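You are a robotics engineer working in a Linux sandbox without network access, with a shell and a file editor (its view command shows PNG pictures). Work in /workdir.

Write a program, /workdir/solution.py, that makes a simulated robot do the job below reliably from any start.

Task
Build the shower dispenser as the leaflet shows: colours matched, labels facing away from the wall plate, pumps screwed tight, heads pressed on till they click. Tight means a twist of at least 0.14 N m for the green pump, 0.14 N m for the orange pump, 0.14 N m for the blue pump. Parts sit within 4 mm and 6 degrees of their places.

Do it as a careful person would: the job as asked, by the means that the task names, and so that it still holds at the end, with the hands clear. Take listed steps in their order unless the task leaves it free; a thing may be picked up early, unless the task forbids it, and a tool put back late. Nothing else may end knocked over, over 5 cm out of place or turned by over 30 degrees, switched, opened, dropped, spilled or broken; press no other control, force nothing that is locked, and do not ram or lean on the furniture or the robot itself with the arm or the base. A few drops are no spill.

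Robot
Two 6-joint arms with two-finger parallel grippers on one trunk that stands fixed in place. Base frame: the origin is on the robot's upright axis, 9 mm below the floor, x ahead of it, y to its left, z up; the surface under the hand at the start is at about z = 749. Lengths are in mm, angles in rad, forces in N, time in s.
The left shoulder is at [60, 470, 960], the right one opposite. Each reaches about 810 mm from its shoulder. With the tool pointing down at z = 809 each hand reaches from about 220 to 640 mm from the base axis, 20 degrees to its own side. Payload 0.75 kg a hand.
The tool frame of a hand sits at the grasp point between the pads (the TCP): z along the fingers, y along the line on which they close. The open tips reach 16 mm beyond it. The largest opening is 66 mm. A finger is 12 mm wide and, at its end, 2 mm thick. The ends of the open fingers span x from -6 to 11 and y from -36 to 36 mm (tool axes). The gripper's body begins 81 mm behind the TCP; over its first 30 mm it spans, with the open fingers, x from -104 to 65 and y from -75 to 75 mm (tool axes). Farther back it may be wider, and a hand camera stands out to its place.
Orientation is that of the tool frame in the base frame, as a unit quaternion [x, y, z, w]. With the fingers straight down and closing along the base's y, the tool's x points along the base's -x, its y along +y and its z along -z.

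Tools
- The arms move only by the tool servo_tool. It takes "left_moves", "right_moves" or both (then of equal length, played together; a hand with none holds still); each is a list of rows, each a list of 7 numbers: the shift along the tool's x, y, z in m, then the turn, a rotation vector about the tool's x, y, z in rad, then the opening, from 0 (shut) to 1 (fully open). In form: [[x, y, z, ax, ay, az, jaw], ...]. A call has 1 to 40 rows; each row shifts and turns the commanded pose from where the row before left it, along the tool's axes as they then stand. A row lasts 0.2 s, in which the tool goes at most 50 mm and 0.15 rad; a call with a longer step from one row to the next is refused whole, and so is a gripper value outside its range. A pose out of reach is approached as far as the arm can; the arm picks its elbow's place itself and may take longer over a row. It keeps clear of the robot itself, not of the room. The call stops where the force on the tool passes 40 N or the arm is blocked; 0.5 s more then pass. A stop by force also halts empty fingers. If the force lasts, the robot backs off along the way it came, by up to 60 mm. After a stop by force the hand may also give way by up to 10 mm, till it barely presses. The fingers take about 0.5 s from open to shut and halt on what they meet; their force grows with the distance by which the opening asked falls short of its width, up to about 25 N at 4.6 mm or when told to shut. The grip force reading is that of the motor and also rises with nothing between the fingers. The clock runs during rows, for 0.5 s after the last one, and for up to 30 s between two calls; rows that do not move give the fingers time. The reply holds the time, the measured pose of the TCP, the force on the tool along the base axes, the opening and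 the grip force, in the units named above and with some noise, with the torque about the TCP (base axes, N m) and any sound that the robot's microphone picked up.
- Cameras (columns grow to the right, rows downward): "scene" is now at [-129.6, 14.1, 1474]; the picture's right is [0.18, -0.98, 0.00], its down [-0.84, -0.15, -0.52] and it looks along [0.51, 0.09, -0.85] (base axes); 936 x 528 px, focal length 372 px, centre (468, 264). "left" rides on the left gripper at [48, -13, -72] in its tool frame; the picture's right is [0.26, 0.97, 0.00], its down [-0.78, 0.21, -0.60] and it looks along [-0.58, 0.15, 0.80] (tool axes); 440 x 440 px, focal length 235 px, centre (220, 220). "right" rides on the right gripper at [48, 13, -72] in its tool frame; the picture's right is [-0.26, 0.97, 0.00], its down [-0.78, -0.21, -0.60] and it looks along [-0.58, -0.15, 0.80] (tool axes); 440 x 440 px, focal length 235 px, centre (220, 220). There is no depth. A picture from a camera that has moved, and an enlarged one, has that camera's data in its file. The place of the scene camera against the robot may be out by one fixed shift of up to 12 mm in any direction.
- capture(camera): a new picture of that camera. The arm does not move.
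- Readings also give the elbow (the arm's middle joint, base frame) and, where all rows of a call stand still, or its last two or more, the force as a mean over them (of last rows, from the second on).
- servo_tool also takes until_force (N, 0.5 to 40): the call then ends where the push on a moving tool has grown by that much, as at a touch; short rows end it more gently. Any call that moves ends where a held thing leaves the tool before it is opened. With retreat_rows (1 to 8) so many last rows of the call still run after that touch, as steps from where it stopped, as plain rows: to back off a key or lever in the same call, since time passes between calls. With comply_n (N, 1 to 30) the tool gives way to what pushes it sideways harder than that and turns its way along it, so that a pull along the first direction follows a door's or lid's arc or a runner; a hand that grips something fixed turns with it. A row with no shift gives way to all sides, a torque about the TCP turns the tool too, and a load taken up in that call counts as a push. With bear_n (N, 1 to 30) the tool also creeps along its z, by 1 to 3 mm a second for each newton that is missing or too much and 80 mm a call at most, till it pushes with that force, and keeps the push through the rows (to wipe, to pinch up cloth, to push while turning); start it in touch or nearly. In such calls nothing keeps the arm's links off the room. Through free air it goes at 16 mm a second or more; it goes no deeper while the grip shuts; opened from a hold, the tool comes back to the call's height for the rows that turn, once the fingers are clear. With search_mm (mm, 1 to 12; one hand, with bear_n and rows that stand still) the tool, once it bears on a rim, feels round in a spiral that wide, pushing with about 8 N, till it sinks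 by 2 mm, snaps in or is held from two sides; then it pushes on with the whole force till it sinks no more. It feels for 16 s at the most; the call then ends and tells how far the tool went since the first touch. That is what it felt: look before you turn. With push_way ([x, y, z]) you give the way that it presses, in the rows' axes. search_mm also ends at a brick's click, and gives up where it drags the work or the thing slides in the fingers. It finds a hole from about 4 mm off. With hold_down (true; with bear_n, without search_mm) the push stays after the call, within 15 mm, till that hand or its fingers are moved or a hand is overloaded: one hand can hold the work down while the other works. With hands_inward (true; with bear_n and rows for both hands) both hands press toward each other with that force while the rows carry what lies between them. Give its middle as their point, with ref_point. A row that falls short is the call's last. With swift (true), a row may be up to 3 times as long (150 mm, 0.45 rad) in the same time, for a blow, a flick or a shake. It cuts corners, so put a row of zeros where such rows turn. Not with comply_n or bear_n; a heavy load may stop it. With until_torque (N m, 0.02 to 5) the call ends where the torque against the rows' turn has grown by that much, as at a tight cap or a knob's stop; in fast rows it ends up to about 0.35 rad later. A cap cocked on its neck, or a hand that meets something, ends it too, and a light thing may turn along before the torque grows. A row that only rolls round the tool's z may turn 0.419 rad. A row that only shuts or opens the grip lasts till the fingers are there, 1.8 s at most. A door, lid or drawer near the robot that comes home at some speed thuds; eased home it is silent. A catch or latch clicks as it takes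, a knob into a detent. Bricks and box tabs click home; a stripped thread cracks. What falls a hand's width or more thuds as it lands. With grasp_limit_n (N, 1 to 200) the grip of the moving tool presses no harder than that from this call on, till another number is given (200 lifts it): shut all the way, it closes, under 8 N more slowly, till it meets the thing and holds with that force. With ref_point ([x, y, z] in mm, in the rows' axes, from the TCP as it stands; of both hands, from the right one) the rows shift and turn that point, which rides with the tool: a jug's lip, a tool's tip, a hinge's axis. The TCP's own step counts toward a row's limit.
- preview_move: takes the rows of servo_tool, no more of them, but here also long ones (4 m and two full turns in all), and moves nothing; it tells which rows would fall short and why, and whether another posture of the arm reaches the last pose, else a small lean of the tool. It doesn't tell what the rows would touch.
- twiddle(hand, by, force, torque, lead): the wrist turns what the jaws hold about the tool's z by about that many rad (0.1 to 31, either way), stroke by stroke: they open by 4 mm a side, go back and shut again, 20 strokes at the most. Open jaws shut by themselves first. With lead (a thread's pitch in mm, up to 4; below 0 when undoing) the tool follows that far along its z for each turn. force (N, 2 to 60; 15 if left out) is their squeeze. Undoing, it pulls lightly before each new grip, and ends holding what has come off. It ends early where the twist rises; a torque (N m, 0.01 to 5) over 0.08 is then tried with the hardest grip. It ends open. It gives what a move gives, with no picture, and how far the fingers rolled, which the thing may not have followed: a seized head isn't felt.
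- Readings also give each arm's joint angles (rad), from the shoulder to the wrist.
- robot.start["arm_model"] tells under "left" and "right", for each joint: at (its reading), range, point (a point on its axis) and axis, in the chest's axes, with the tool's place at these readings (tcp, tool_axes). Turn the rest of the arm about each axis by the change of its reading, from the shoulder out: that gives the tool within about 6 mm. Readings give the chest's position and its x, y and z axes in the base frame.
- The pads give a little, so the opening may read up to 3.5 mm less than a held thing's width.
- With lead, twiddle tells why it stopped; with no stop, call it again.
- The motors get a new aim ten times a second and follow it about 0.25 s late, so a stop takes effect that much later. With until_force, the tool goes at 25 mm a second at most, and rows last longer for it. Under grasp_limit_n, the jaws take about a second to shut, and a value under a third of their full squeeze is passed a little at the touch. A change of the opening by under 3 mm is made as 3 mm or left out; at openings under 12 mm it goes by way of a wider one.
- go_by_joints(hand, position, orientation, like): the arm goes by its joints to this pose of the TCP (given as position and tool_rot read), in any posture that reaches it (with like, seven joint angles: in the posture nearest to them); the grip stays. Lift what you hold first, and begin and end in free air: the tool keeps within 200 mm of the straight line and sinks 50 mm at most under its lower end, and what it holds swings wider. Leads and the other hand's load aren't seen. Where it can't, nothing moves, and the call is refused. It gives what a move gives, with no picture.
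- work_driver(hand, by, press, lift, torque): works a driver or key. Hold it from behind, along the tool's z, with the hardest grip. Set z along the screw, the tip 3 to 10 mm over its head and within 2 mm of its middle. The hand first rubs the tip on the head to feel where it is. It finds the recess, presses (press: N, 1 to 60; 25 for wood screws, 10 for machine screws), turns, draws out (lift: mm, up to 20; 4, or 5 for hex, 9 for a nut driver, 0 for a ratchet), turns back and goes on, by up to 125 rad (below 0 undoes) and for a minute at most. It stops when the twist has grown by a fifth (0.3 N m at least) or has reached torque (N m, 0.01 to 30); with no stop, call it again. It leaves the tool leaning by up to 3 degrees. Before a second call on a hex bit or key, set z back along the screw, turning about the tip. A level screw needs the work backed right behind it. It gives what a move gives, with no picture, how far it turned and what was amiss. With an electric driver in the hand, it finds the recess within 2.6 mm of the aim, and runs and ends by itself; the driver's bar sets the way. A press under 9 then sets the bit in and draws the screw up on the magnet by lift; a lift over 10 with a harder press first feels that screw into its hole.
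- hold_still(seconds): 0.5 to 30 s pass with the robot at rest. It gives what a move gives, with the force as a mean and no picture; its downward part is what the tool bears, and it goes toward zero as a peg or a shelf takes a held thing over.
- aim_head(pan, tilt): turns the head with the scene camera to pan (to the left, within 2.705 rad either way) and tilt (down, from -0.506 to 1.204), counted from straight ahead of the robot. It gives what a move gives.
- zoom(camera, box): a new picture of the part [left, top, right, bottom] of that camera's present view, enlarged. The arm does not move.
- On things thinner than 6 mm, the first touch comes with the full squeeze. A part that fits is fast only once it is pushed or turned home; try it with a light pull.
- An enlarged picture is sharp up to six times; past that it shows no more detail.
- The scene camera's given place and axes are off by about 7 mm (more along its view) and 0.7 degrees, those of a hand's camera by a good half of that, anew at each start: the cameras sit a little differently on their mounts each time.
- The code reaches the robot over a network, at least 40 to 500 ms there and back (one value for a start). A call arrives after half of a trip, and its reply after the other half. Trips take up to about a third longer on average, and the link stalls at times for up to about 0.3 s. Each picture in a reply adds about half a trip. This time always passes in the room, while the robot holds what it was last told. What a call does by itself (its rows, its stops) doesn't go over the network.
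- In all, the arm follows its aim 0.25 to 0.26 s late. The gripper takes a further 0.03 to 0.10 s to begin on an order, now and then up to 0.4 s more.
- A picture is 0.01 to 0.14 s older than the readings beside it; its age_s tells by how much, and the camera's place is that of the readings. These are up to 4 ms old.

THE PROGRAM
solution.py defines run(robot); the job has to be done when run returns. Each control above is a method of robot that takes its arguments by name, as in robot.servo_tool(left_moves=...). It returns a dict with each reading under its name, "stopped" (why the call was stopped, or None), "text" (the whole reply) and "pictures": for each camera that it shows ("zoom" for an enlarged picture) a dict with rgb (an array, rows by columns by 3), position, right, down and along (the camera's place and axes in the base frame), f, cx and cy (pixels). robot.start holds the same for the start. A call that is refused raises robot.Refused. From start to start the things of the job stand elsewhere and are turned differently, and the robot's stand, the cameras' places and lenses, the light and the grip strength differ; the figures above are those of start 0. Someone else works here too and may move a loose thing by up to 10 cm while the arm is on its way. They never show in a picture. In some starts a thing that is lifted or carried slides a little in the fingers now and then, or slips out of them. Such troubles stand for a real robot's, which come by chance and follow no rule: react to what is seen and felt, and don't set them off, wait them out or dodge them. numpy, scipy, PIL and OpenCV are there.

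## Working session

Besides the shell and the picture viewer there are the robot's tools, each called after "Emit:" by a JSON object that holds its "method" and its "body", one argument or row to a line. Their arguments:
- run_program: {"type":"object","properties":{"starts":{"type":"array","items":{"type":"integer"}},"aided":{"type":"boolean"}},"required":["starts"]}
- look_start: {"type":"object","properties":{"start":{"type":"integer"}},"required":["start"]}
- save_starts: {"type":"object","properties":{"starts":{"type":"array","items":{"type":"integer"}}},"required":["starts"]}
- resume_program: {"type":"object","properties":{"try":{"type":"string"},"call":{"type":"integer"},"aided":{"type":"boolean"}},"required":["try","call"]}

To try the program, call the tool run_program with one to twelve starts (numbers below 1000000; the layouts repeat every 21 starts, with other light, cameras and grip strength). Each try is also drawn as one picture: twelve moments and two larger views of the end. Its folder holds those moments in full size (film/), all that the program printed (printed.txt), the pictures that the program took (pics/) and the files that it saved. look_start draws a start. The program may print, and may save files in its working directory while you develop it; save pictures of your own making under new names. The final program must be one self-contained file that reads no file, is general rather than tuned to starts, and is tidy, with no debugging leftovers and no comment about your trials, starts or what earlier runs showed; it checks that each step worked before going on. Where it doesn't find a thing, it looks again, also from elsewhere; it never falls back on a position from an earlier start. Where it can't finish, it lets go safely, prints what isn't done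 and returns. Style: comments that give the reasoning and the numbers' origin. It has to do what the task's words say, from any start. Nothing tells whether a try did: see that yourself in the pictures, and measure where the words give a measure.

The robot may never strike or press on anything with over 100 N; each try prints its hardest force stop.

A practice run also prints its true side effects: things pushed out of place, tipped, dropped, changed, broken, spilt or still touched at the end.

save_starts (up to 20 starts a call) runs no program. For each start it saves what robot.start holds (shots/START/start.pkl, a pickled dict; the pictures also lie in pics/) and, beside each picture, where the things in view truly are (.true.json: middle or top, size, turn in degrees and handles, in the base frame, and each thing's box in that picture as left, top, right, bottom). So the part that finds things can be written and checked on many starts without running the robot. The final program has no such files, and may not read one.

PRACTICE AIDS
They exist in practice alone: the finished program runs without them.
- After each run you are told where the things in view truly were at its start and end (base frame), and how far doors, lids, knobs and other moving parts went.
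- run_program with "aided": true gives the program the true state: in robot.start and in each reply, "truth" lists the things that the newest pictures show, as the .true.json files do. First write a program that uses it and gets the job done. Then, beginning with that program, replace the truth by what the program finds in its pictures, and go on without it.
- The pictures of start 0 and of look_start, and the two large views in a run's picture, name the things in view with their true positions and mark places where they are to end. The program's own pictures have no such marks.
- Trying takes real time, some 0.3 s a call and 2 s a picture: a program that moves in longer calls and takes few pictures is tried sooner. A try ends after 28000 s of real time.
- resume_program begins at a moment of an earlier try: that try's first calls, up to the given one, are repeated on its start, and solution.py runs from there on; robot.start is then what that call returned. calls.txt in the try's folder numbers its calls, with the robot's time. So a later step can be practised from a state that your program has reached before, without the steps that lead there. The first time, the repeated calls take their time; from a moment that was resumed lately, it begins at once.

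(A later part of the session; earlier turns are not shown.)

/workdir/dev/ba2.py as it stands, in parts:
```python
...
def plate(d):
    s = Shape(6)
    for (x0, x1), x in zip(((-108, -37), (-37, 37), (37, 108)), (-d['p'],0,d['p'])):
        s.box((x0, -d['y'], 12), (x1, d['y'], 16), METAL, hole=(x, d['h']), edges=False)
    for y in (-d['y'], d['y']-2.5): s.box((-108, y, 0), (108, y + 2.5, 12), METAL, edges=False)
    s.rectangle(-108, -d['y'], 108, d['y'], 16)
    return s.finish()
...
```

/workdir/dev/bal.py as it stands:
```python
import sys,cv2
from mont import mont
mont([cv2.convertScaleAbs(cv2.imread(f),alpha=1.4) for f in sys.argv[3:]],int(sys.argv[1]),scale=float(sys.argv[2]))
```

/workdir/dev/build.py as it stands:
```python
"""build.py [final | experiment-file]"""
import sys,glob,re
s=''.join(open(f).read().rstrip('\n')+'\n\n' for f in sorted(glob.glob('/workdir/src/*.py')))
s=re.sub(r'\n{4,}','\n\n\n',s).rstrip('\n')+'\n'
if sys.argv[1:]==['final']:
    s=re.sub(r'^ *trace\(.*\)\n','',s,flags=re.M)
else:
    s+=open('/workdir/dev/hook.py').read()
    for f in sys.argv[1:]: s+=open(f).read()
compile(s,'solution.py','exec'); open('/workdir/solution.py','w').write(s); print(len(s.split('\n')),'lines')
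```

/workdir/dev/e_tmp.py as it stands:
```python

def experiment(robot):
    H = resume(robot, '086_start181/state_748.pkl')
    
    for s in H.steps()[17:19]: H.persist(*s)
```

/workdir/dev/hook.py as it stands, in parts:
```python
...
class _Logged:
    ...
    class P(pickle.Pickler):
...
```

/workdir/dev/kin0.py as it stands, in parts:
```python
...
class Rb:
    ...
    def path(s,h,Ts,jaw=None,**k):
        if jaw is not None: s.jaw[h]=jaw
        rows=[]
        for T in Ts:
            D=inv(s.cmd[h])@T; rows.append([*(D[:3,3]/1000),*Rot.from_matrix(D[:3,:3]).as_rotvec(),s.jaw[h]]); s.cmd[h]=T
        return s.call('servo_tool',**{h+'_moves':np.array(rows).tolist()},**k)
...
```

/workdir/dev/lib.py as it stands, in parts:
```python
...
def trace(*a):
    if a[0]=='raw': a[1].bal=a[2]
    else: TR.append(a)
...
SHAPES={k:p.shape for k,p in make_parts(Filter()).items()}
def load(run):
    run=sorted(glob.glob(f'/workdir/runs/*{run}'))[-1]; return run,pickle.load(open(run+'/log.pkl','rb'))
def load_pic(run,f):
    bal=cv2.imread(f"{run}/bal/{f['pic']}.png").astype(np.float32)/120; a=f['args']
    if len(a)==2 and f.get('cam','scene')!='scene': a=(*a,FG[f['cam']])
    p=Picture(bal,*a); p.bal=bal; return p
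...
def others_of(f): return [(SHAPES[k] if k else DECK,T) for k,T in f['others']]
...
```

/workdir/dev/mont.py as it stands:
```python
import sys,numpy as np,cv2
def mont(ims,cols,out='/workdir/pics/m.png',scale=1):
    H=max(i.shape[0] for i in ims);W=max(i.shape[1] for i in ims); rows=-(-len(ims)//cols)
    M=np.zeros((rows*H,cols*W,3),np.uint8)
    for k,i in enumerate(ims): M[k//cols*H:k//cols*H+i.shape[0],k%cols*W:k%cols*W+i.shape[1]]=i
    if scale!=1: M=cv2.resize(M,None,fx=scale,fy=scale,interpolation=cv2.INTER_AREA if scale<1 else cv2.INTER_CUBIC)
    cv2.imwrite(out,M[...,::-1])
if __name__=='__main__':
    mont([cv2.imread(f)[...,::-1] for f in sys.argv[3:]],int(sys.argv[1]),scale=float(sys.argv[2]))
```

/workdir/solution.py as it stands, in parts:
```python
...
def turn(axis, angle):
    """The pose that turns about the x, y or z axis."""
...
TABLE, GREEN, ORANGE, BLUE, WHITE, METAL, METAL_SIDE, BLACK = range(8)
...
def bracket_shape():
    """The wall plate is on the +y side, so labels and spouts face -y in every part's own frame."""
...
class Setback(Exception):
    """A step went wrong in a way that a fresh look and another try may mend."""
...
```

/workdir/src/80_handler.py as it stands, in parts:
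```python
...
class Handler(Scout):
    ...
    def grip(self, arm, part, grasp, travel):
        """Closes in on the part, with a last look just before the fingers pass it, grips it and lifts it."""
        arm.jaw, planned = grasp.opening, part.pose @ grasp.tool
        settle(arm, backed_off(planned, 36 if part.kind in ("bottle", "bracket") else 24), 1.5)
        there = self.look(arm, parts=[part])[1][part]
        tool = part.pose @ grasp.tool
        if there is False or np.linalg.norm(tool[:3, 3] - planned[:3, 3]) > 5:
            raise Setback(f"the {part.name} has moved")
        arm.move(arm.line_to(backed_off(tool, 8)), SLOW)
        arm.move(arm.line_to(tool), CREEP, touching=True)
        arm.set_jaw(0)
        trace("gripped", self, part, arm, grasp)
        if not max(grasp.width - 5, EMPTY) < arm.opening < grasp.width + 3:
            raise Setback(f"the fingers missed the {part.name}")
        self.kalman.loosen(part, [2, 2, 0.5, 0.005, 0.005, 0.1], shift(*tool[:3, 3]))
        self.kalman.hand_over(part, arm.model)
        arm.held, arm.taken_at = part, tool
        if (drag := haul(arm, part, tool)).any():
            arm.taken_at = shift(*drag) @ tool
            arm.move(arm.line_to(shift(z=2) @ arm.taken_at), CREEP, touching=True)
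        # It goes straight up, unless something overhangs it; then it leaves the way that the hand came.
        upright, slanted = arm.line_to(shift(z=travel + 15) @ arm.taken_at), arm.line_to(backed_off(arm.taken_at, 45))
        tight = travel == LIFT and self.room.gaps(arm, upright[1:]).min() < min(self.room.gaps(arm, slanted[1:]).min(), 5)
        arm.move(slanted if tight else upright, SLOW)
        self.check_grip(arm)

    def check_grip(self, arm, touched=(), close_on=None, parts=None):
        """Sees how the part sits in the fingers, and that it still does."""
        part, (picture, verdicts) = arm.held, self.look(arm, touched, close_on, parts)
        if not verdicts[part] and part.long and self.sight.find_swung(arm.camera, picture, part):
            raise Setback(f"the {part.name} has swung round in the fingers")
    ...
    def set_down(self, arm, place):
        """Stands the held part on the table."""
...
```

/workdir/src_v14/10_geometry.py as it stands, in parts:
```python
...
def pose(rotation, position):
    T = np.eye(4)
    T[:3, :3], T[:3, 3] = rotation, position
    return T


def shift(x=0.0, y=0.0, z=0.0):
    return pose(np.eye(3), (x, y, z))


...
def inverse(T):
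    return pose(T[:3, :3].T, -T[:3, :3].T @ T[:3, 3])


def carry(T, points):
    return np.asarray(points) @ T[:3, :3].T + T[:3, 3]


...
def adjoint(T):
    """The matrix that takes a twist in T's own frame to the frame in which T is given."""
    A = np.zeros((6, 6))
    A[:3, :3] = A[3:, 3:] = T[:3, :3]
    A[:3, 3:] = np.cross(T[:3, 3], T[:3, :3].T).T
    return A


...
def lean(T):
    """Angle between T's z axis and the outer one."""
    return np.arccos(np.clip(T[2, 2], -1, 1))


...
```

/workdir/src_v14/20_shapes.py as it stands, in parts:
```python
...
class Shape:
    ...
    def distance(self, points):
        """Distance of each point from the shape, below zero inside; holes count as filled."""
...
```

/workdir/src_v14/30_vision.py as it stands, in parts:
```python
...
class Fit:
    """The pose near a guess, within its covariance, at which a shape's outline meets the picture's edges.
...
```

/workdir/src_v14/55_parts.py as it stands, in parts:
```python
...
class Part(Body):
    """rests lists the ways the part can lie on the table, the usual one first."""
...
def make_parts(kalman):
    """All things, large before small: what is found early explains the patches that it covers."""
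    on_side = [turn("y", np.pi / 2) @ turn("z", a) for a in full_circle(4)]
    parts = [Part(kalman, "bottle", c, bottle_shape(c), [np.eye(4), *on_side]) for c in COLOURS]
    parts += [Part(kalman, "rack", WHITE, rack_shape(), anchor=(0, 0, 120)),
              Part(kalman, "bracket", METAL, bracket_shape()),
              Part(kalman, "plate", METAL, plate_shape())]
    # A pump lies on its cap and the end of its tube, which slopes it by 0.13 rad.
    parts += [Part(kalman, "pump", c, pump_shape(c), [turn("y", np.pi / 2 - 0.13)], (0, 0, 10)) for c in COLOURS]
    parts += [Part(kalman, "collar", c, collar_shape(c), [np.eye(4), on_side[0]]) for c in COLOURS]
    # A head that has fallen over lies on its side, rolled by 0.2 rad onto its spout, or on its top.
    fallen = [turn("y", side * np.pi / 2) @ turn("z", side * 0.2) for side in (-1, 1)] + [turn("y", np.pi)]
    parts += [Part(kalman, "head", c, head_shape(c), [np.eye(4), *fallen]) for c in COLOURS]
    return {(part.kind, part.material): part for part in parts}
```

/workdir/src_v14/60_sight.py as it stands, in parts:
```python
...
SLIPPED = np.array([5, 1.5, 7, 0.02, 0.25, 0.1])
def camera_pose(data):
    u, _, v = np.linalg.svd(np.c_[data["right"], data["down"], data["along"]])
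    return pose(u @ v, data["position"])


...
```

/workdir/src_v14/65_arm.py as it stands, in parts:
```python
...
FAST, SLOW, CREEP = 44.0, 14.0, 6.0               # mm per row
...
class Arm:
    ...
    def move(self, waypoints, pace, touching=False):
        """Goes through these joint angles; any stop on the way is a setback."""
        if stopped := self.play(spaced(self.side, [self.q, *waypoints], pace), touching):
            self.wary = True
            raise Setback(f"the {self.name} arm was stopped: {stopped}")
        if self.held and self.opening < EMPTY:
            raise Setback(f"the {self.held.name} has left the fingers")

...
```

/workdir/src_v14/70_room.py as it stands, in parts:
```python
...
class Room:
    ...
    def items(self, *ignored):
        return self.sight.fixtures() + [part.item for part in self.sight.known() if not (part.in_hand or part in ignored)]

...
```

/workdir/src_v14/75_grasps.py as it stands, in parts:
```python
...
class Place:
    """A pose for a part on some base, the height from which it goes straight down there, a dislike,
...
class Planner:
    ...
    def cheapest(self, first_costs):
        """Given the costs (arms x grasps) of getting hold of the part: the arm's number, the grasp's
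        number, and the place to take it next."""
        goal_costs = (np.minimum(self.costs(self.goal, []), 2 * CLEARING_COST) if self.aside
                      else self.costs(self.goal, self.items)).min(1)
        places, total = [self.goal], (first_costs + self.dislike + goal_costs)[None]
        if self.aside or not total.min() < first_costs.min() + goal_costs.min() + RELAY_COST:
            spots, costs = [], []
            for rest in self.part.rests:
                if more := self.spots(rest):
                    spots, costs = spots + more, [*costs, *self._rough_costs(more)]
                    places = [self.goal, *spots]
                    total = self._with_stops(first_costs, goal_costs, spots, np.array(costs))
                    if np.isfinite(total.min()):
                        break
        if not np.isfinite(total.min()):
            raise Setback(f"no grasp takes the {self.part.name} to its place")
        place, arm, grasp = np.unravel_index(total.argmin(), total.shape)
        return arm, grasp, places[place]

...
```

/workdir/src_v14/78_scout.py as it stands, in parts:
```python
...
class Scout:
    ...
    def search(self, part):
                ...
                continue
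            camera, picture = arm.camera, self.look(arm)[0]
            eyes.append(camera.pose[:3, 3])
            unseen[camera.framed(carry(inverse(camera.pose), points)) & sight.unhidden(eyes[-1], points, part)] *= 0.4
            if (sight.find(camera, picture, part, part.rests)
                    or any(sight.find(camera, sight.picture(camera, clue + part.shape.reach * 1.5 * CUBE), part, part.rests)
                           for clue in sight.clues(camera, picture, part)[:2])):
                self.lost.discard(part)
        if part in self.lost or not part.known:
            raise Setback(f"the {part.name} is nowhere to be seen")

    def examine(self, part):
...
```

View /workdir/pics/m.png

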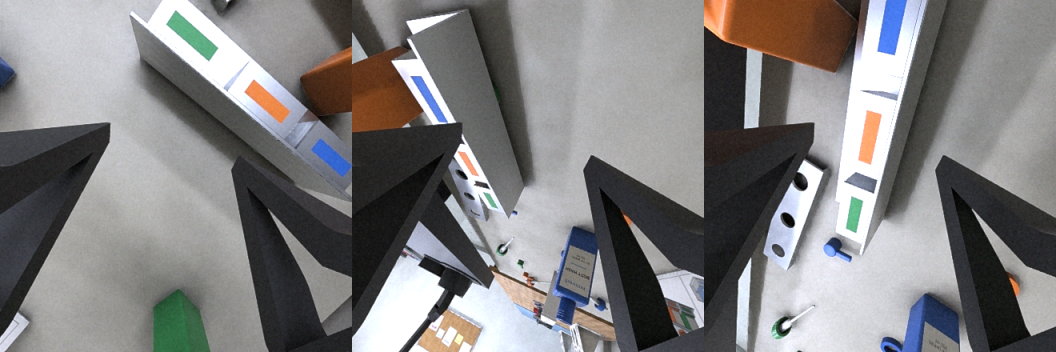

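```bash
cd /workdir && python3 - <<'E'
import sys
sys.path.insert(0,'dev'); from sub import sub
sub('src/55_parts.py','''              Part(kalman, "bracket", METAL, bracket_shape()),
''','''              Part(kalman, "bracket", METAL, bracket_shape(), [np.eye(4), turn("x", -np.pi / 2)]),  # or on its back
''')
sub('src/75_grasps.py','''            for rest in self.part.rests:
                if more''','''            for rest in self.part.rests[:1] if self.part.kind == "bracket" else self.part.rests:
                if more''')
sub('src/78_scout.py','''        if part in self.lost or not part.known:
            raise Setback(f"the {part.name} is nowhere to be seen")''','''        if part in self.lost or not part.known:
            part.known &= part.long  # a small part may be under another, which it is not to keep from being taken
            raise Setback(f"the {part.name} is nowhere to be seen")''')
E
cat dev/r.sh; dev/r.sh 103_start258/state_050 2 3; tail -12 solution.py
```

```text
#!/bin/bash
# r.sh run/state first last : experiment that resumes and runs these steps
cat > /workdir/dev/e_tmp.py <<E2

def experiment(robot):
    H = resume(robot, '$1.pkl')
    $4
    for s in H.steps()[$2:$3]: H.persist(*s)
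E2
python3 /workdir/dev/build.py /workdir/dev/e_tmp.py
2947 lines
Place.then = None
Sight.front = np.eye(4); Arm.wary = False
_resume = resume
def resume(robot, path):
    H = _resume(robot, path)
    for p in H.parts.values(): p.long = p.shape.reach > 50
    return H

def experiment(robot):
    H = resume(robot, '103_start258/state_050.pkl')
    
    for s in H.steps()[2:3]: H.persist(*s)
```

```bash
cd /workdir && dev/r.sh 103_start258/state_050 2 4 "H.free_hand(H.arms[0]); H.survey()"; tail -5 solution.py
```

```text
2947 lines

def experiment(robot):
    H = resume(robot, '103_start258/state_050.pkl')
    H.free_hand(H.arms[0]); H.survey()
    for s in H.steps()[2:4]: H.persist(*s)
```

Emit:
{"method": "resume_program", "body": {
  "try": "103_start258",
  "call": 50
}}

```text
start 258: the program ran to its end; ended at 538 s after 181 calls; force stops 0; side effects: none; picture: runs/104_start258/film.png
truly, at the start (base frame, mm): dispenser bracket middle [381.0, -89.0, 769.0], turned 84.0 degrees; shampoo bottle middle [568.0, 443.0, 806.0], turned 81.0 degrees; green collar middle [345.0, 302.0, 738.0], turned -141.0 degrees; conditioner bottle middle [249.0, 367.0, 806.0], turned -113.0 degrees; orange collar middle [520.0, 199.0, 738.0], turned 139.0 degrees; body wash bottle middle [488.0, 102.0, 806.0], turned 176.0 degrees; blue collar middle [476.0, -25.0, 738.0], turned 174.0 degrees; neck plate middle [241.0, 123.0, 742.0], turned 85.0 degrees; green pump middle [293.0, -125.0, 745.0], turned 137.0 degrees; green pump head middle [334.0, -275.0, 743.0], turned 13.0 degrees; orange pump middle [408.0, -414.0, 745.0], turned -47.0 degrees; orange pump head middle [356.0, -412.0, 743.0], turned 91.0 degrees; blue pump middle [582.0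, -289.0, 746.0], turned 157.0 degrees; blue pump head middle [332.0, 117.0, 743.0], turned 95.0 degrees
truly, at the end (base frame, mm): dispenser bracket middle [468.0, 291.0, 769.0], turned -151.0 degrees; shampoo bottle middle [534.0, 329.0, 810.0], turned -151.0 degrees; green collar middle [329.0, 358.0, 738.0], turned -123.0 degrees; conditioner bottle middle [397.0, 48.0, 806.0], turned -150.0 degrees; orange collar middle [520.0, 199.0, 738.0], turned 139.0 degrees; body wash bottle middle [488.0, 102.0, 806.0], turned 176.0 degrees; blue collar middle [476.0, -25.0, 738.0], turned 174.0 degrees; neck plate middle [241.0, 123.0, 742.0], turned 85.0 degrees; green pump middle [293.0, -125.0, 745.0], turned 137.0 degrees; green pump head middle [334.0, -275.0, 743.0], turned 13.0 degrees; orange pump middle [408.0, -414.0, 745.0], turned -47.0 degrees; orange pump head middle [356.0, -412.0, 743.0], turned 91.0 degrees; blue pump middle [582.0, -289.0, 746.0], turned 157.0 degrees; blue pump head middle [331.0, 117.0, 743.0], turned 96.0 degrees; dispenser leaflet middle [742.0, 79.0, 867.0], turned -102.0 degrees
Trying to stand the bracket within reach: the left arm was stopped: stopped in row 23 (left hand): the held thing left the tool; the commanded pose is now the measured one
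Trying to stand the bracket within reach: the bracket has moved
Trying to stand the bracket within reach: the bracket has moved
```

```bash
cd /workdir && grep -v " mv \|STAGE" runs/104_start258/trace.txt | cut -c1-190 | sed -E 's/ [+]?[gob](bo|pu|he):[0-9.!]+//g; s/ [ob]co:[0-9.!]+//g' | awk '$1<=152' | head -70
```

```text
 61   148   look s br:0.25 br:0.47 pl:0.86 gco:0.00 gco:0.05!23 +br:0.79 LOST [
 61   148   SITE 10.65847284858147 [480. 360.] -30.00000000000003
 61   148  plan bracket left w 21 at [325.7 278.9 769.5] tilt 49 q [ 1.1  0.5  2.4 -1.6  0.8  2.8] cost 11.7
 61   148   ASIDE orange bottle
 61   148  plan orange bottle left w 46 at [234.8 370.9 831.2] tilt 15 q [ 0.7 -0.1  2.5 -0.3  0.8 -0.8] cost 1.2
 63   164   look l br:0.72!14 pl:0.61
 63   164  plan orange bottle left w 46 at [233.5 370.5 831.1] tilt 15 q [ 0.7 -0.1  2.5 -0.3  0.8 -0.8] cost 0.9
 66   168   look l
 69   173  gripped orange bottle 45.3 of 46 force 26.0
 71   175   look l br:0.74 pl:0.66 in hand [ 0.5 -0.  -0.4  0.1  0.5 -0.5]
 71   175  bring orange bottle relay [390.   55.  730.8] -150
 73   182   look l in hand [ 0.4 -0.1 -0.4  0.1  0.2 -0.3]
 74   182   look l in hand [ 0.4 -0.1 -0.6  0.1  0.5 -0.3]
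 81   192   look l
 81   192  plan bracket left w 21 at [323.4 277.6 770.5] tilt 47 q [ 1.1  0.5  2.4 -1.6  0.8  2.7] cost 2.8
 84   203   look l br:0.76 br:0.77
 84   203  plan bracket left w 21 at [323.9 277.6 770.5] tilt 46 q [ 1.   0.5  2.4 -1.6  0.8  2.7] cost 1.9
 88   208   look l br:0.70!21
 91   214  gripped bracket 20.7 of 21 force 26.3
 93   216   look l br:0.43 br:0.65!25 in hand [-3.8  0.6 -2.   4.3 -1.4  3.6]
 93   216  bring bracket GOAL [480.  360.  731.6] -30
 94   223    < servo_tool stopped in row 23 (left hand): the held thing left the tool; the commanded pose is now the measured one ['stopped in row 23 (left hand): the held thing left the too
 94   223 SETBACK the left arm was stopped: stopped in row 23 (left hand): the held thing left the tool; the commanded pose is now the measured one ['place_bracket', 'bring', 'carry_on', 'tr
105   238   look s br:0.04 br:0.04 pl:0.86 gco:0.00 gco:0.87!34 +br:0.63 +gco:0.87
105   238   SITE 11.490441203334768 [460. 300.] -165.00000000000003
105   238  plan bracket left w 21 at [450.9 423.  762.2] tilt 45 q [-0.   0.5  2.4  2.6  0.6  0.2] cost 2.8
108   268   look l gco:0.77 br:0.67 br:0.73 LOST ['gbo']
108   268  plan bracket left w 21 at [451.2 422.5 762.4] tilt 45 q [-0.   0.5  2.4  2.6  0.6  0.2] cost 2.2
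114   276   look l br:0.31!49 br:0.68
115   279 SETBACK the bracket has moved ['place_bracket', 'bring', 'pick', 'grip']
123   295   look s br:0.66 pl:0.86 gco:0.87 LOST ['gbo']
123   295   SITE 11.27558953266806 [460. 300.] -165.00000000000003
123   295  plan bracket left w 21 at [456.5 420.9 762.2] tilt 46 q [-0.   0.5  2.4  2.6  0.6  0.2] cost 2.6
126   319   look l gco:0.79 br:0.74 br:0.75 LOST ['gbo']
126   319  plan bracket left w 21 at [456.6 420.4 762.4] tilt 46 q [-0.   0.5  2.4  2.6  0.6  0.2] cost 2.0
132   328   look l br:0.17!13 br:0.73
133   330 SETBACK the bracket has moved ['place_bracket', 'bring', 'pick', 'grip']
141   346   look s br:0.65 pl:0.87 gco:0.87
141   346   SITE 11.411619025026067 [460. 300.] -150.00000000000003
141   346  plan bracket left w 21 at [465.  417.4 766. ] tilt 46 q [-0.   0.5  2.4  2.5  0.6 -2.9] cost 6.6
144   370   look l br:0.77 br:0.78
144   370  plan bracket left w 21 at [465.7 417.1 766. ] tilt 46 q [-0.   0.5  2.3  2.5  0.6 -2.9] cost 5.2
150   379   look l br:0.54
```

```bash
cd /workdir && python3 - <<'E'
import sys
sys.path.insert(0,'dev'); from sub import sub
sub('src/80_handler.py','''        arm.move(slanted if tight else upright, SLOW)
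        self.check_grip(arm)
''','''        arm.move(slanted if tight else upright, SLOW)
        self.check_grip(arm)
        # The fingers hold 32 mm of the wall plate. With half of that gone, the bracket is put back before it falls.
        if part.kind == "bracket" and np.linalg.norm(carry(part.local, grasp.tool[:3, 3])) > 16:
            self.set_down(arm, Place(self.table, inverse(self.table.pose) @ arm.taken_at @ inverse(grasp.tool)))
            raise Setback("the bracket has slid in the fingers")
''')
E
dev/r.sh 103_start258/state_039 2 3
```

```text
2951 lines
```

Emit:
{"method": "resume_program", "body": {
  "try": "103_start258",
  "call": 39
}}

```text
start 258: the program ran to its end; ended at 368 s after 111 calls; force stops 0; side effects: none; picture: runs/105_start258/film.png
truly, at the start (base frame, mm): dispenser bracket middle [381.0, -89.0, 769.0], turned 84.0 degrees; shampoo bottle middle [568.0, 443.0, 806.0], turned 81.0 degrees; green collar middle [345.0, 302.0, 738.0], turned -141.0 degrees; conditioner bottle middle [249.0, 367.0, 806.0], turned -113.0 degrees; orange collar middle [520.0, 199.0, 738.0], turned 139.0 degrees; body wash bottle middle [488.0, 102.0, 806.0], turned 176.0 degrees; blue collar middle [476.0, -25.0, 738.0], turned 174.0 degrees; neck plate middle [241.0, 123.0, 742.0], turned 85.0 degrees; green pump middle [293.0, -125.0, 745.0], turned 137.0 degrees; green pump head middle [334.0, -275.0, 743.0], turned 13.0 degrees; orange pump middle [408.0, -414.0, 745.0], turned -47.0 degrees; orange pump head middle [356.0, -412.0, 743.0], turned 91.0 degrees; blue pump middle [582.0, -289.0, 746.0], turned 157.0 degrees; blue pump head middle [332.0, 117.0, 743.0], turned 95.0 degrees
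truly, at the end (base frame, mm): dispenser bracket middle [468.0, 174.0, 769.0], turned 60.0 degrees; shampoo bottle middle [568.0, 443.0, 806.0], turned 81.0 degrees; green collar middle [345.0, 302.0, 738.0], turned -141.0 degrees; conditioner bottle middle [249.0, 367.0, 806.0], turned -113.0 degrees; body wash bottle middle [588.0, 67.0, 806.0], turned 81.0 degrees; blue collar middle [476.0, -25.0, 738.0], turned 174.0 degrees; neck plate middle [241.0, 124.0, 742.0], turned 85.0 degrees; green pump middle [293.0, -125.0, 745.0], turned 137.0 degrees; green pump head middle [334.0, -275.0, 743.0], turned 13.0 degrees; orange pump middle [408.0, -414.0, 745.0], turned -47.0 degrees; orange pump head middle [356.0, -412.0, 743.0], turned 91.0 degrees; blue pump middle [582.0, -289.0, 746.0], turned 157.0 degrees; blue pump head middle [297.0, 61.0, 743.0], turned -72.0 degrees; dispenser leaflet middle [742.0, 79.0, 867.0], turned -102.0 degrees
Trying to stand the bracket within reach: the bracket has swung round in the fingers
Trying to stand the bracket within reach: no grasp takes the orange collar to its place
Trying to stand the bracket within reach: the fingers missed the orange collar
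Trying to stand the bracket within reach: the orange collar has left the fingers
```

```bash
cd /workdir && grep -v "STAGE" runs/105_start258/trace.txt | cut -c1-200 | sed -E 's/ [+]?[gob](pu|he):[0-9.!]+//g; s/ [gb]co:[0-9.!]+//g' | awk '($1>=47 && $1<=62) || ($1>62 && !/ mv /)' | head -62; ls runs/105_start258/bal | tr '\n' ' '
```

```text
 47   118  gripped bracket 3.2 of 3 force 26.3
 48   119     mv l   [356. -38. 820.] miss [-1.2  1.7 -7.2] [ 1  8  8 -2 -8  2] F [ 4 -6 -6] op 3.2
 49   119   look l br:0.36 br:0.52 in hand [ 2.4 -0.6 -1.6  0.3  0.3 -0. ]
 49   119   SWUNG bracket 0.47143450580621354
 50   122     mv l   [355. -25. 861.] miss [-2.5  1.2 -3.3] [ 1  6 -3  1 13  5] F [ 13 -19 -10] op 3.2
 50   122 SETBACK the bracket has swung round in the fingers ['place_bracket', 'bring', 'pick', 'grip', 'check_grip']
 51   124  bring bracket relay [430.  440.  732.6] -90
 52   132    < servo_tool stopped in row 30 (left hand): the held thing left the tool; the commanded pose is now the measured one ['stopped in row 30 (left hand): the held thing left the tool; the com
 52   132     mv l   [406. 169. 968.] miss [ -51.2 -205.7  117.6] [ 251 -209 -222  493   12 1739] F [ 1 -3  1] op 0.0
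 54   135     mv l   [ 404.  166. 1052.] miss [-0.1  0.1  8.1] [  0 -11 -11   1   5   2] F [-10   9  -6] op 13.1
 55   144     mv l   [ 302.  642. 1059.] miss [ 2.3  0.2 -0.6] [ 2  6 -4  3 -3 -3] F [8 6 4] op 13.1
 61   144   look s gbo:0.87 obo:0.84 bbo:0.00 bbo:0.05!22 br:0.34!16 br:0.38!13 pl:0.86 +bbo:0.78!24 +br:0.72
 61   144   SITE 7.681052856993786 [480. 360.] -30.00000000000003
 61   144  plan bracket left w 3 at [452.  194.  786.2] tilt 10 q [ 0.7  0.6  1.6 -0.1  0.8  1. ] cost 0.5
 61   144   ASIDE orange collar
 64   168   look l bbo:0.76 br:0.12 br:0.69 oco:0.00 oco:0.30
 73   181   look s gbo:0.87 obo:0.85 bbo:0.77 br:0.30!22 br:0.71 pl:0.86 oco:0.00 oco:0.38
 73   181   SEARCH orange collar [530.  213.8 743.2]
 76   198   look l gbo:0.86 br:0.36 br:0.56!15 oco:0.00 oco:0.48
 77   198 SETBACK no grasp takes the orange collar to its place ['place_bracket', 'bring', 'pick', 'make_room', 'put_aside', 'pick', 'choose_grasp', 'cheapest']
 85   210   look s +oco:0.57 gbo:0.87 obo:0.85 bbo:0.78 br:0.71!27 br:0.76 pl:0.86 oco:0.38 oco:0.29
 85   210   SITE 5.1942950717138885 [420. 200.] 75.0
 85   210  plan bracket left w 3 at [450.8 193.5 785.2] tilt 1 q [0.6 0.7 1.5 0.  1.  0.8] cost 0.4
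 85   210   ASIDE orange collar
 85   210  plan orange collar left w 37 at [537.8 218.1 752.9] tilt 14 q [0.5 0.8 1.4 0.1 0.7 0.4] cost 3.0
 88   230   look l bbo:0.83 br:0.60!21 oco:0.66 oco:0.68
 88   230  plan orange collar left w 37 at [534.9 218.5 750.7] tilt 12 q [0.5 0.8 1.3 0.1 0.8 0.4] cost 5.8
 92   236   look l oco:0.73
 95   241  gripped orange collar 10.8 of 37 force 26.0
 97   245 SETBACK the fingers missed the orange collar ['place_bracket', 'bring', 'pick', 'make_room', 'put_aside', 'pick', 'grip']
105   256   look s gbo:0.87 obo:0.84 bbo:0.77 br:0.19 br:0.72 pl:0.86
105   256   SITE 5.0909409072289655 [420. 200.] 75.0
105   256  plan bracket left w 3 at [454.5 209.8 785.7] tilt 2 q [0.6 0.7 1.5 0.  0.9 0.6] cost 0.4
105   256   ASIDE orange collar
105   256  plan orange collar left w 37 at [535.2 226.1 749.6] tilt 46 q [ 0.2  0.9  1.4  1.1  1.  -2.1] cost 4.3
108   280   look l bbo:0.64 oco:0.52 oco:0.51
108   280  plan orange collar left w 37 at [540.8 223.8 750.2] tilt 46 q [ 0.2  0.9  1.4  1.1  1.  -2. ] cost 14.9
112   286   look l oco:0.52
115   291  gripped orange collar 35.4 of 37 force 26.1
116   294    < servo_tool stopped in row 5 (left hand): the held thing left the tool; the commanded pose is now the measured one ['stopped in row 5 (left hand): the held thing left the tool; the comma
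117   295 SETBACK the orange collar has left the fingers ['place_bracket', 'bring', 'pick', 'make_room', 'put_aside', 'pick', '__exit__', 'venture', 'move']
128   314   look s gbo:0.87 obo:0.84 bbo:0.77 br:0.30!24 br:0.77 pl:0.86 oco:0.00 oco:0.35!22 +oco:0.87
128   314   SITE 4.411865790375314 [460. 180.] 59.99999999999999
128   314  plan bracket left w 3 at [451.1 202.8 786.1] tilt 2 q [0.6 0.7 1.5 0.  0.9 0.6] cost 0.4
131   333   look l gbo:0.79 oco:0.79 br:0.70 br:0.73
131   333  plan bracket left w 3 at [449.6 203.4 785.8] tilt 2 q [0.6 0.7 1.5 0.  0.9 0.6] cost 0.1
135   338   look l br:0.68
138   343  gripped bracket 3.2 of 3 force 26.3
140   345   look l br:0.83 in hand [ 1.4 -0.1  1.9  0.   0.6 -0. ]
140   345  bring bracket GOAL [460.  180.  731.3] 60
143   357   look l br:0.91 in hand [ 2.1 -0.   2.   0.2  0.  -0.1]
144   357   look l br:0.91 in hand [ 2.   0.   2.   0.3 -0.1 -0.1]
150   367   look l gbo:0.87 br:0.75 br:0.75
041.png 044.png 049.png 061.png 064.png 065.png 073.png 076.png 077.png 085.png 088.png 092.png 105.png 108.png 112.png 128.png 131.png 135.png 140.png 143.png 144.png 150.png 
```

```bash
cd /workdir && python3 dev/bal.py 3 0.9 runs/105_start258/bal/{044,049}.png runs/103_start258/bal/049.png; grep -h "SWUNG" runs/*/trace.txt | cut -c1-60; grep " 48 \| 49 " runs/103_start258/trace.txt | head -3 | cut -c1-160
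```

```text
480   838   SWUNG blue pump 0.6461057004092527
 49   119   SWUNG bracket 0.47143450580621354
 19    49     mv r   [ 546. -137.  947.] miss [-1.  -0.5 -0.2] [ 0 -4  8  1 -2 -7] F [1 0 4] op 66.0
 20    49   look r bbo:0.82 br:0.71 bco:0.81
 48   120     mv l   [356. -39. 823.] miss [-1.   1.2 -4.8] [  3  11  -9 -13  12   7] F [ 2 -3 -5] op 3.0
```

View /workdir/pics/m.png

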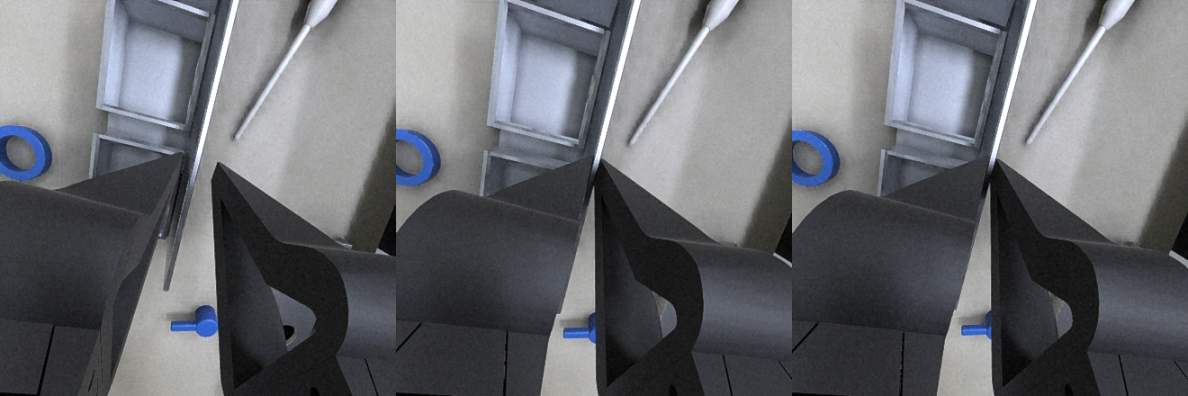

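```bash
cd /workdir/dev && grep -n "def find_swung" -A14 ../src/60_sight.py; cat > t27.py <<'E'
from lib import *
import glob,collections
np.set_printoptions(precision=2,suppress=True)
def mount(s): return camera_pose(dict(right=[-s*.26,.97,0],down=[-.78,-s*.21,-.6],along=[-.58,-s*.15,.8],position=[48,s*13,-72]))
R=collections.defaultdict(list); rng=np.random.default_rng(1)
for r in ['105_start258']+[x.split('/')[-1] for x in sorted(glob.glob('/workdir/runs/103_*'))]:
    run,D=load(r); F={}
    hand={l[:3].strip().zfill(3) for l in open(run+'/trace.txt') if 'in hand' in l}
    for f in D['fits']:
        if f['kind']=='follow' and f['held'] and f['cam']!='scene' and f['pic'] in hand and f['part'][0] in('bottle','plate','bracket','pump'):
            M=mount(1 if f['cam']=='right' else -1)
            if SHAPES[f['part']].distance(carry(inverse(M@f['guess']),[[2.5,0,10]]))[0]<6:
                k=f['pic'],f['part']; F.setdefault(k,f); F[k]['quality']=max(F[k]['quality'],f['quality'])
    for (n,k),f in F.items():
        if f['quality']>.62 and rng.random()>(.6 if k[0]=='bracket' else .06): continue
        pic=load_pic(run,f); sh=SHAPES[k]; P=inverse(mount(1 if f['cam']=='right' else -1))@shift(2.5,0,10); G=f['guess']; C=f['campose']
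        root=adjoint(inverse(G)@P)*SLIPPED; root[5]*=k[0]!='pump'; out=[]
        for gs in ([P@turn('y',s)@inverse(P)@G for s in (-1.3,-.9,-.5,.5,.9,1.3)],[inverse(C)@shift(z=-d)@C@G for d in (18,28)]):
            a=max((Fit(pic,sh,g,root@root.T,others_of(f)) for g in gs),key=lambda a:a.quality*(a.seen>100))
            d=inverse(P)@a.pose@inverse(G)@P
            out+=[a.quality*(a.seen>100),np.linalg.norm(d[:3,3]),lean(inverse(G)@a.pose)]
        R[k[0]].append((int(r[:3]),int(r[-3:]),int(n),f['quality'],*out))
for k,v in R.items():
    A=np.array(v); sw=A[:,4]*(A[:,6]>.3); sl=A[:,7]*(A[:,8]>12); print(k,len(A),'swing',np.percentile(sw,[50,90,100]),'slide',np.percentile(sl,[50,90,100]))
    print(A[(sw>.4)|(sl>.4)][:9])
E
time timeout 560 python3 t27.py
```

```text
337:    def find_swung(self, camera, picture, part):
338-        """Searches for a held part swung far round the line on which the fingers close, and enters it in the map."""
339-        view, pivot, others = inverse(camera.pose), part.pivot, self._others(camera.pose, part)
340-        root, swings = part.stirred(pivot, SLIPPED), (-1.3, -0.9, -0.5, 0.5, 0.9, 1.3)
341-        guesses = [view @ pivot @ turn("y", swing) @ inverse(pivot) @ part.pose for swing in swings]
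342-        fit = max((Fit(picture, part.shape, guess, root @ root.T, others) for guess in guesses),
343-                  key=lambda fit: fit.quality * (fit.seen > 100))
344-        if fit.seen <= 100 or fit.quality < UNSPOILT * GOOD_FIT or lean(inverse(view @ part.pose) @ fit.pose) < 0.3:
345-            return False
346-        self.kalman.reset(part, part.holder, camera.local @ fit.pose, [2, 2, 2, 0.05, 0.05, 0.05])
347-        trace("say", "SWUNG", part.name, fit.quality)
348-        return True
349-
350-    def find_stack(self, panorama, stack):
351-        """Slides and turns a stack of parts over the table to where the picture best shows their colours."""
bracket 16 swing [0.   0.43 0.47] slide [0.   0.54 0.59]
[[105.   258.    49.     0.52   0.45  11.7    0.51   0.59  22.1    0.05]
 [105.   258.   144.     0.91   0.47   4.89   0.59   0.74   0.57   0.01]
 [103.   255.    96.     0.91   0.41  13.14   0.65   0.76   2.03   0.01]
 [103.   258.    49.     0.61   0.47  25.64   0.05   0.58  26.11   0.05]
 [103.   260.   102.     0.78   0.66   0.23   0.01   0.49  12.15   0.22]]
bottle 30 swing [0.   0.14 0.38] slide [0. 0. 0.]
[]
pump 54 swing [0. 0. 0.] slide [0.   0.   0.26]
[]
plate 3 swing [0. 0. 0.] slide [0. 0. 0.]
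[]
real	1m11.137s
user	2m15.564s
sys	0m0.542s
```

```bash
cd /workdir && ls && rm -rf runs/103_*/{bal,pics,film,log.pkl} 2>/dev/null; ls runs | tail -15; df -h . | tail -1; sed -n 290,385p src/60_sight.py
```

```text
__pycache__
dev
keep
layouts.py
pics
runs
shots
solution.py
src
src_v1
src_v11
src_v12
src_v13
src_v14
src_v2
src_v3
src_v4
src_v5
src_v6
src_v7
src_v8
src_v9
start0
102_start248
102_start249
102_start250
103_start251
103_start252
103_start253
103_start254
103_start255
103_start256
103_start257
103_start258
103_start259
103_start260
104_start258
105_start258
/dev/vda        252G  4.5G   77G   6% /
                anchor, height = carry(lying, part.anchor), carry(rest, part.anchor)[2]

                def placed(pixel):
                    return shift(*self.on_plane(camera, picture.rays(pixel), height)[0] - anchor) @ lying

                outline = Outline(picture, part.shape, view @ placed(middle))
                if len(outline) >= 10:
                    scores = field.score(outline, shifts[:, None]) / (outline.trust.sum() + 5)
                    guesses.append((scores.max(), patch, rest, placed(middle + shifts[scores.argmax()])))
        return sorted(guesses, key=lambda guess: -guess[0])

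    def find(self, camera, picture, part, rests):
        """Searches the whole picture for a part that lies in one of these ways, and enters it in the map."""
        view, others, tried, best = inverse(camera.pose), self._others(camera.pose, part), [], None
        table_rows = relative(self.table, camera)[1]
        for _, patch, rest, T in self._guesses(camera, picture, part, rests):
            same_patch = [old for old_patch, old in tried if old_patch == patch]
            if len(same_patch) >= 4 or any(np.linalg.norm(to_twist(inverse(T) @ old)[3:]) < 0.4 for old in same_patch):
                continue
            tried.append((patch, T))
            camera_doubt = self.kalman.doubt(adjoint(inverse(T) @ self.table.pose) @ table_rows)
            for sigma in {"pump": [PROPPED], "rack": [FLAT]}.get(part.kind, [FLAT, PROPPED]):
                doubt = spread(T, np.minimum(sigma, [3, 3, 3, 0.15, 0.15, 4 / part.shape.reach]))
                # Along the line of sight only the part's size tells where it is.
                sight = np.r_[unit(inverse(view @ T)[:3, 3]), 0, 0, 0]
                doubt += np.outer(sight, sight) * (camera_doubt[:3, :3].trace() + sigma[2] ** 2)
                doubt[3:, 3:] += camera_doubt[3:, 3:]
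                fit = Fit(picture, part.shape, view @ T, part.without_spin(doubt), others)
                merit = fit.quality * fit.seen / (fit.seen + 15) - (0.1 if sigma is PROPPED else 0)
                if fit.quality > GOOD_FIT and fit.seen > 50 and (best is None or merit > best[0]):
                    best = merit, fit, rest, sigma
                trace("find", camera, picture, part, fit)
                if not 0.2 < fit.quality < 0.75:
                    break
            if len(tried) >= 7:
                break
        if best is None:
            return False
        _, fit, rest, sigma = best
        part.known = True
        self.kalman.reset(part, None, camera.pose @ fit.pose, [50, 50, 50, 0.5, 0.5, 0.5])
        trust = 0.02 if part.kind == "rack" else 0.5  # the rack's model is only good enough to keep clear of it
        self.kalman.update(relative(part, camera)[1], trust * fit.info, trust * (fit.pull - fit.info @ fit.twist))
        self.lay(part, rest, sigma)
        trace("found", camera, picture, part, fit)
        return True

    def find_swung(self, camera, picture, part):
        """Searches for a held part swung far round the line on which the fingers close, and enters it in the map."""
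        view, pivot, others = inverse(camera.pose), part.pivot, self._others(camera.pose, part)
        root, swings = part.stirred(pivot, SLIPPED), (-1.3, -0.9, -0.5, 0.5, 0.9, 1.3)
        guesses = [view @ pivot @ turn("y", swing) @ inverse(pivot) @ part.pose for swing in swings]
        fit = max((Fit(picture, part.shape, guess, root @ root.T, others) for guess in guesses),
                  key=lambda fit: fit.quality * (fit.seen > 100))
        if fit.seen <= 100 or fit.quality < UNSPOILT * GOOD_FIT or lean(inverse(view @ part.pose) @ fit.pose) < 0.3:
            return False
        self.kalman.reset(part, part.holder, camera.local @ fit.pose, [2, 2, 2, 0.05, 0.05, 0.05])
        trace("say", "SWUNG", part.name, fit.quality)
        return True

    def find_stack(self, panorama, stack):
        """Slides and turns a stack of parts over the table to where the picture best shows their colours."""
        footing, slides = stack[0].footing, np.arange(-120, 121, 8)
        poses, merit = footing.pose @ level_poses(slides, slides, np.arange(-0.9, 0.91, 0.09)), 0
        for part in stack:
            points = carry(inverse(footing.pose) @ part.pose, DICE.choice(part.shape.skin, int(part.shape.reach)))
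            labels = self._labels_at(panorama, poses, points)
            merit += (labels == part.material).sum(1) - (labels == TABLE).sum(1)
        footing.local = poses[merit.argmax()]
        self.kalman.loosen(footing, MOVED)

    def lay(self, part, rest, sigma):
        """Tells the map that the part rests on the table in this way."""
        T = inverse(self.table.pose) @ part.pose
        wanted = turn("z", heading(T @ inverse(rest))) @ rest
        wanted[:2, 3] = T[:2, 3]
        self.kalman.pin(part, self.table, wanted, sigma)
```

```bash
cd /workdir && grep -n "def " src/80_handler.py && cat dev/t27.py && cat dev/r.sh
```

```text
11:def settle(arm, tool, within, point=TIPS):
18:def home_in(arm, tool, within, point):
25:def withdraw(arm):
30:def venture(arm):
45:    def __init__(self, robot):
49:    def clearable(self, part):
54:    def choose_grasp(self, part, goal, aside, inertia):
72:    def make_room(self, arm, part, grasp):
93:    def put_aside(self, part):
98:    def pick(self, part, goal, aside=False):
124:    def grip(self, arm, part, grasp, travel):
154:    def check_grip(self, arm, touched=(), close_on=None, parts=None):
164:    def above(arm, place, height):
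168:    def carry_on(self, arm, goal, aside=False):
188:    def bring(self, part, goal):
198:    def lower(self, arm, place, height):
204:    def set_down(self, arm, place):
213:    def choose_push(self, part, bottle):
220:        def hardship(way, angle):
241:    def push_free(self, part):
261:    def release(self, arm):
267:    def free_hand(self, arm):
from lib import *
import glob,collections
np.set_printoptions(precision=2,suppress=True)
def mount(s): return camera_pose(dict(right=[-s*.26,.97,0],down=[-.78,-s*.21,-.6],along=[-.58,-s*.15,.8],position=[48,s*13,-72]))
R=collections.defaultdict(list); rng=np.random.default_rng(1)
for r in ['105_start258']+[x.split('/')[-1] for x in sorted(glob.glob('/workdir/runs/103_*'))]:
    run,D=load(r); F={}
    hand={l[:3].strip().zfill(3) for l in open(run+'/trace.txt') if 'in hand' in l}
    for f in D['fits']:
        if f['kind']=='follow' and f['held'] and f['cam']!='scene' and f['pic'] in hand and f['part'][0] in('bottle','plate','bracket','pump'):
            M=mount(1 if f['cam']=='right' else -1)
            if SHAPES[f['part']].distance(carry(inverse(M@f['guess']),[[2.5,0,10]]))[0]<6:
                k=f['pic'],f['part']; F.setdefault(k,f); F[k]['quality']=max(F[k]['quality'],f['quality'])
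    for (n,k),f in F.items():
        if f['quality']>.62 and rng.random()>(.6 if k[0]=='bracket' else .06): continue
        pic=load_pic(run,f); sh=SHAPES[k]; P=inverse(mount(1 if f['cam']=='right' else -1))@shift(2.5,0,10); G=f['guess']; C=f['campose']
        root=adjoint(inverse(G)@P)*SLIPPED; root[5]*=k[0]!='pump'; out=[]
        for gs in ([P@turn('y',s)@inverse(P)@G for s in (-1.3,-.9,-.5,.5,.9,1.3)],[inverse(C)@shift(z=-d)@C@G for d in (18,28)]):
            a=max((Fit(pic,sh,g,root@root.T,others_of(f)) for g in gs),key=lambda a:a.quality*(a.seen>100))
            d=inverse(P)@a.pose@inverse(G)@P
            out+=[a.quality*(a.seen>100),np.linalg.norm(d[:3,3]),lean(inverse(G)@a.pose)]
        R[k[0]].append((int(r[:3]),int(r[-3:]),int(n),f['quality'],*out))
for k,v in R.items():
    A=np.array(v); sw=A[:,4]*(A[:,6]>.3); sl=A[:,7]*(A[:,8]>12); print(k,len(A),'swing',np.percentile(sw,[50,90,100]),'slide',np.percentile(sl,[50,90,100]))
    print(A[(sw>.4)|(sl>.4)][:9])
#!/bin/bash
# r.sh run/state first last : experiment that resumes and runs these steps
cat > /workdir/dev/e_tmp.py <<E2

def experiment(robot):
    H = resume(robot, '$1.pkl')
    $4
    for s in H.steps()[$2:$3]: H.persist(*s)
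E2
python3 /workdir/dev/build.py /workdir/dev/e_tmp.py
```

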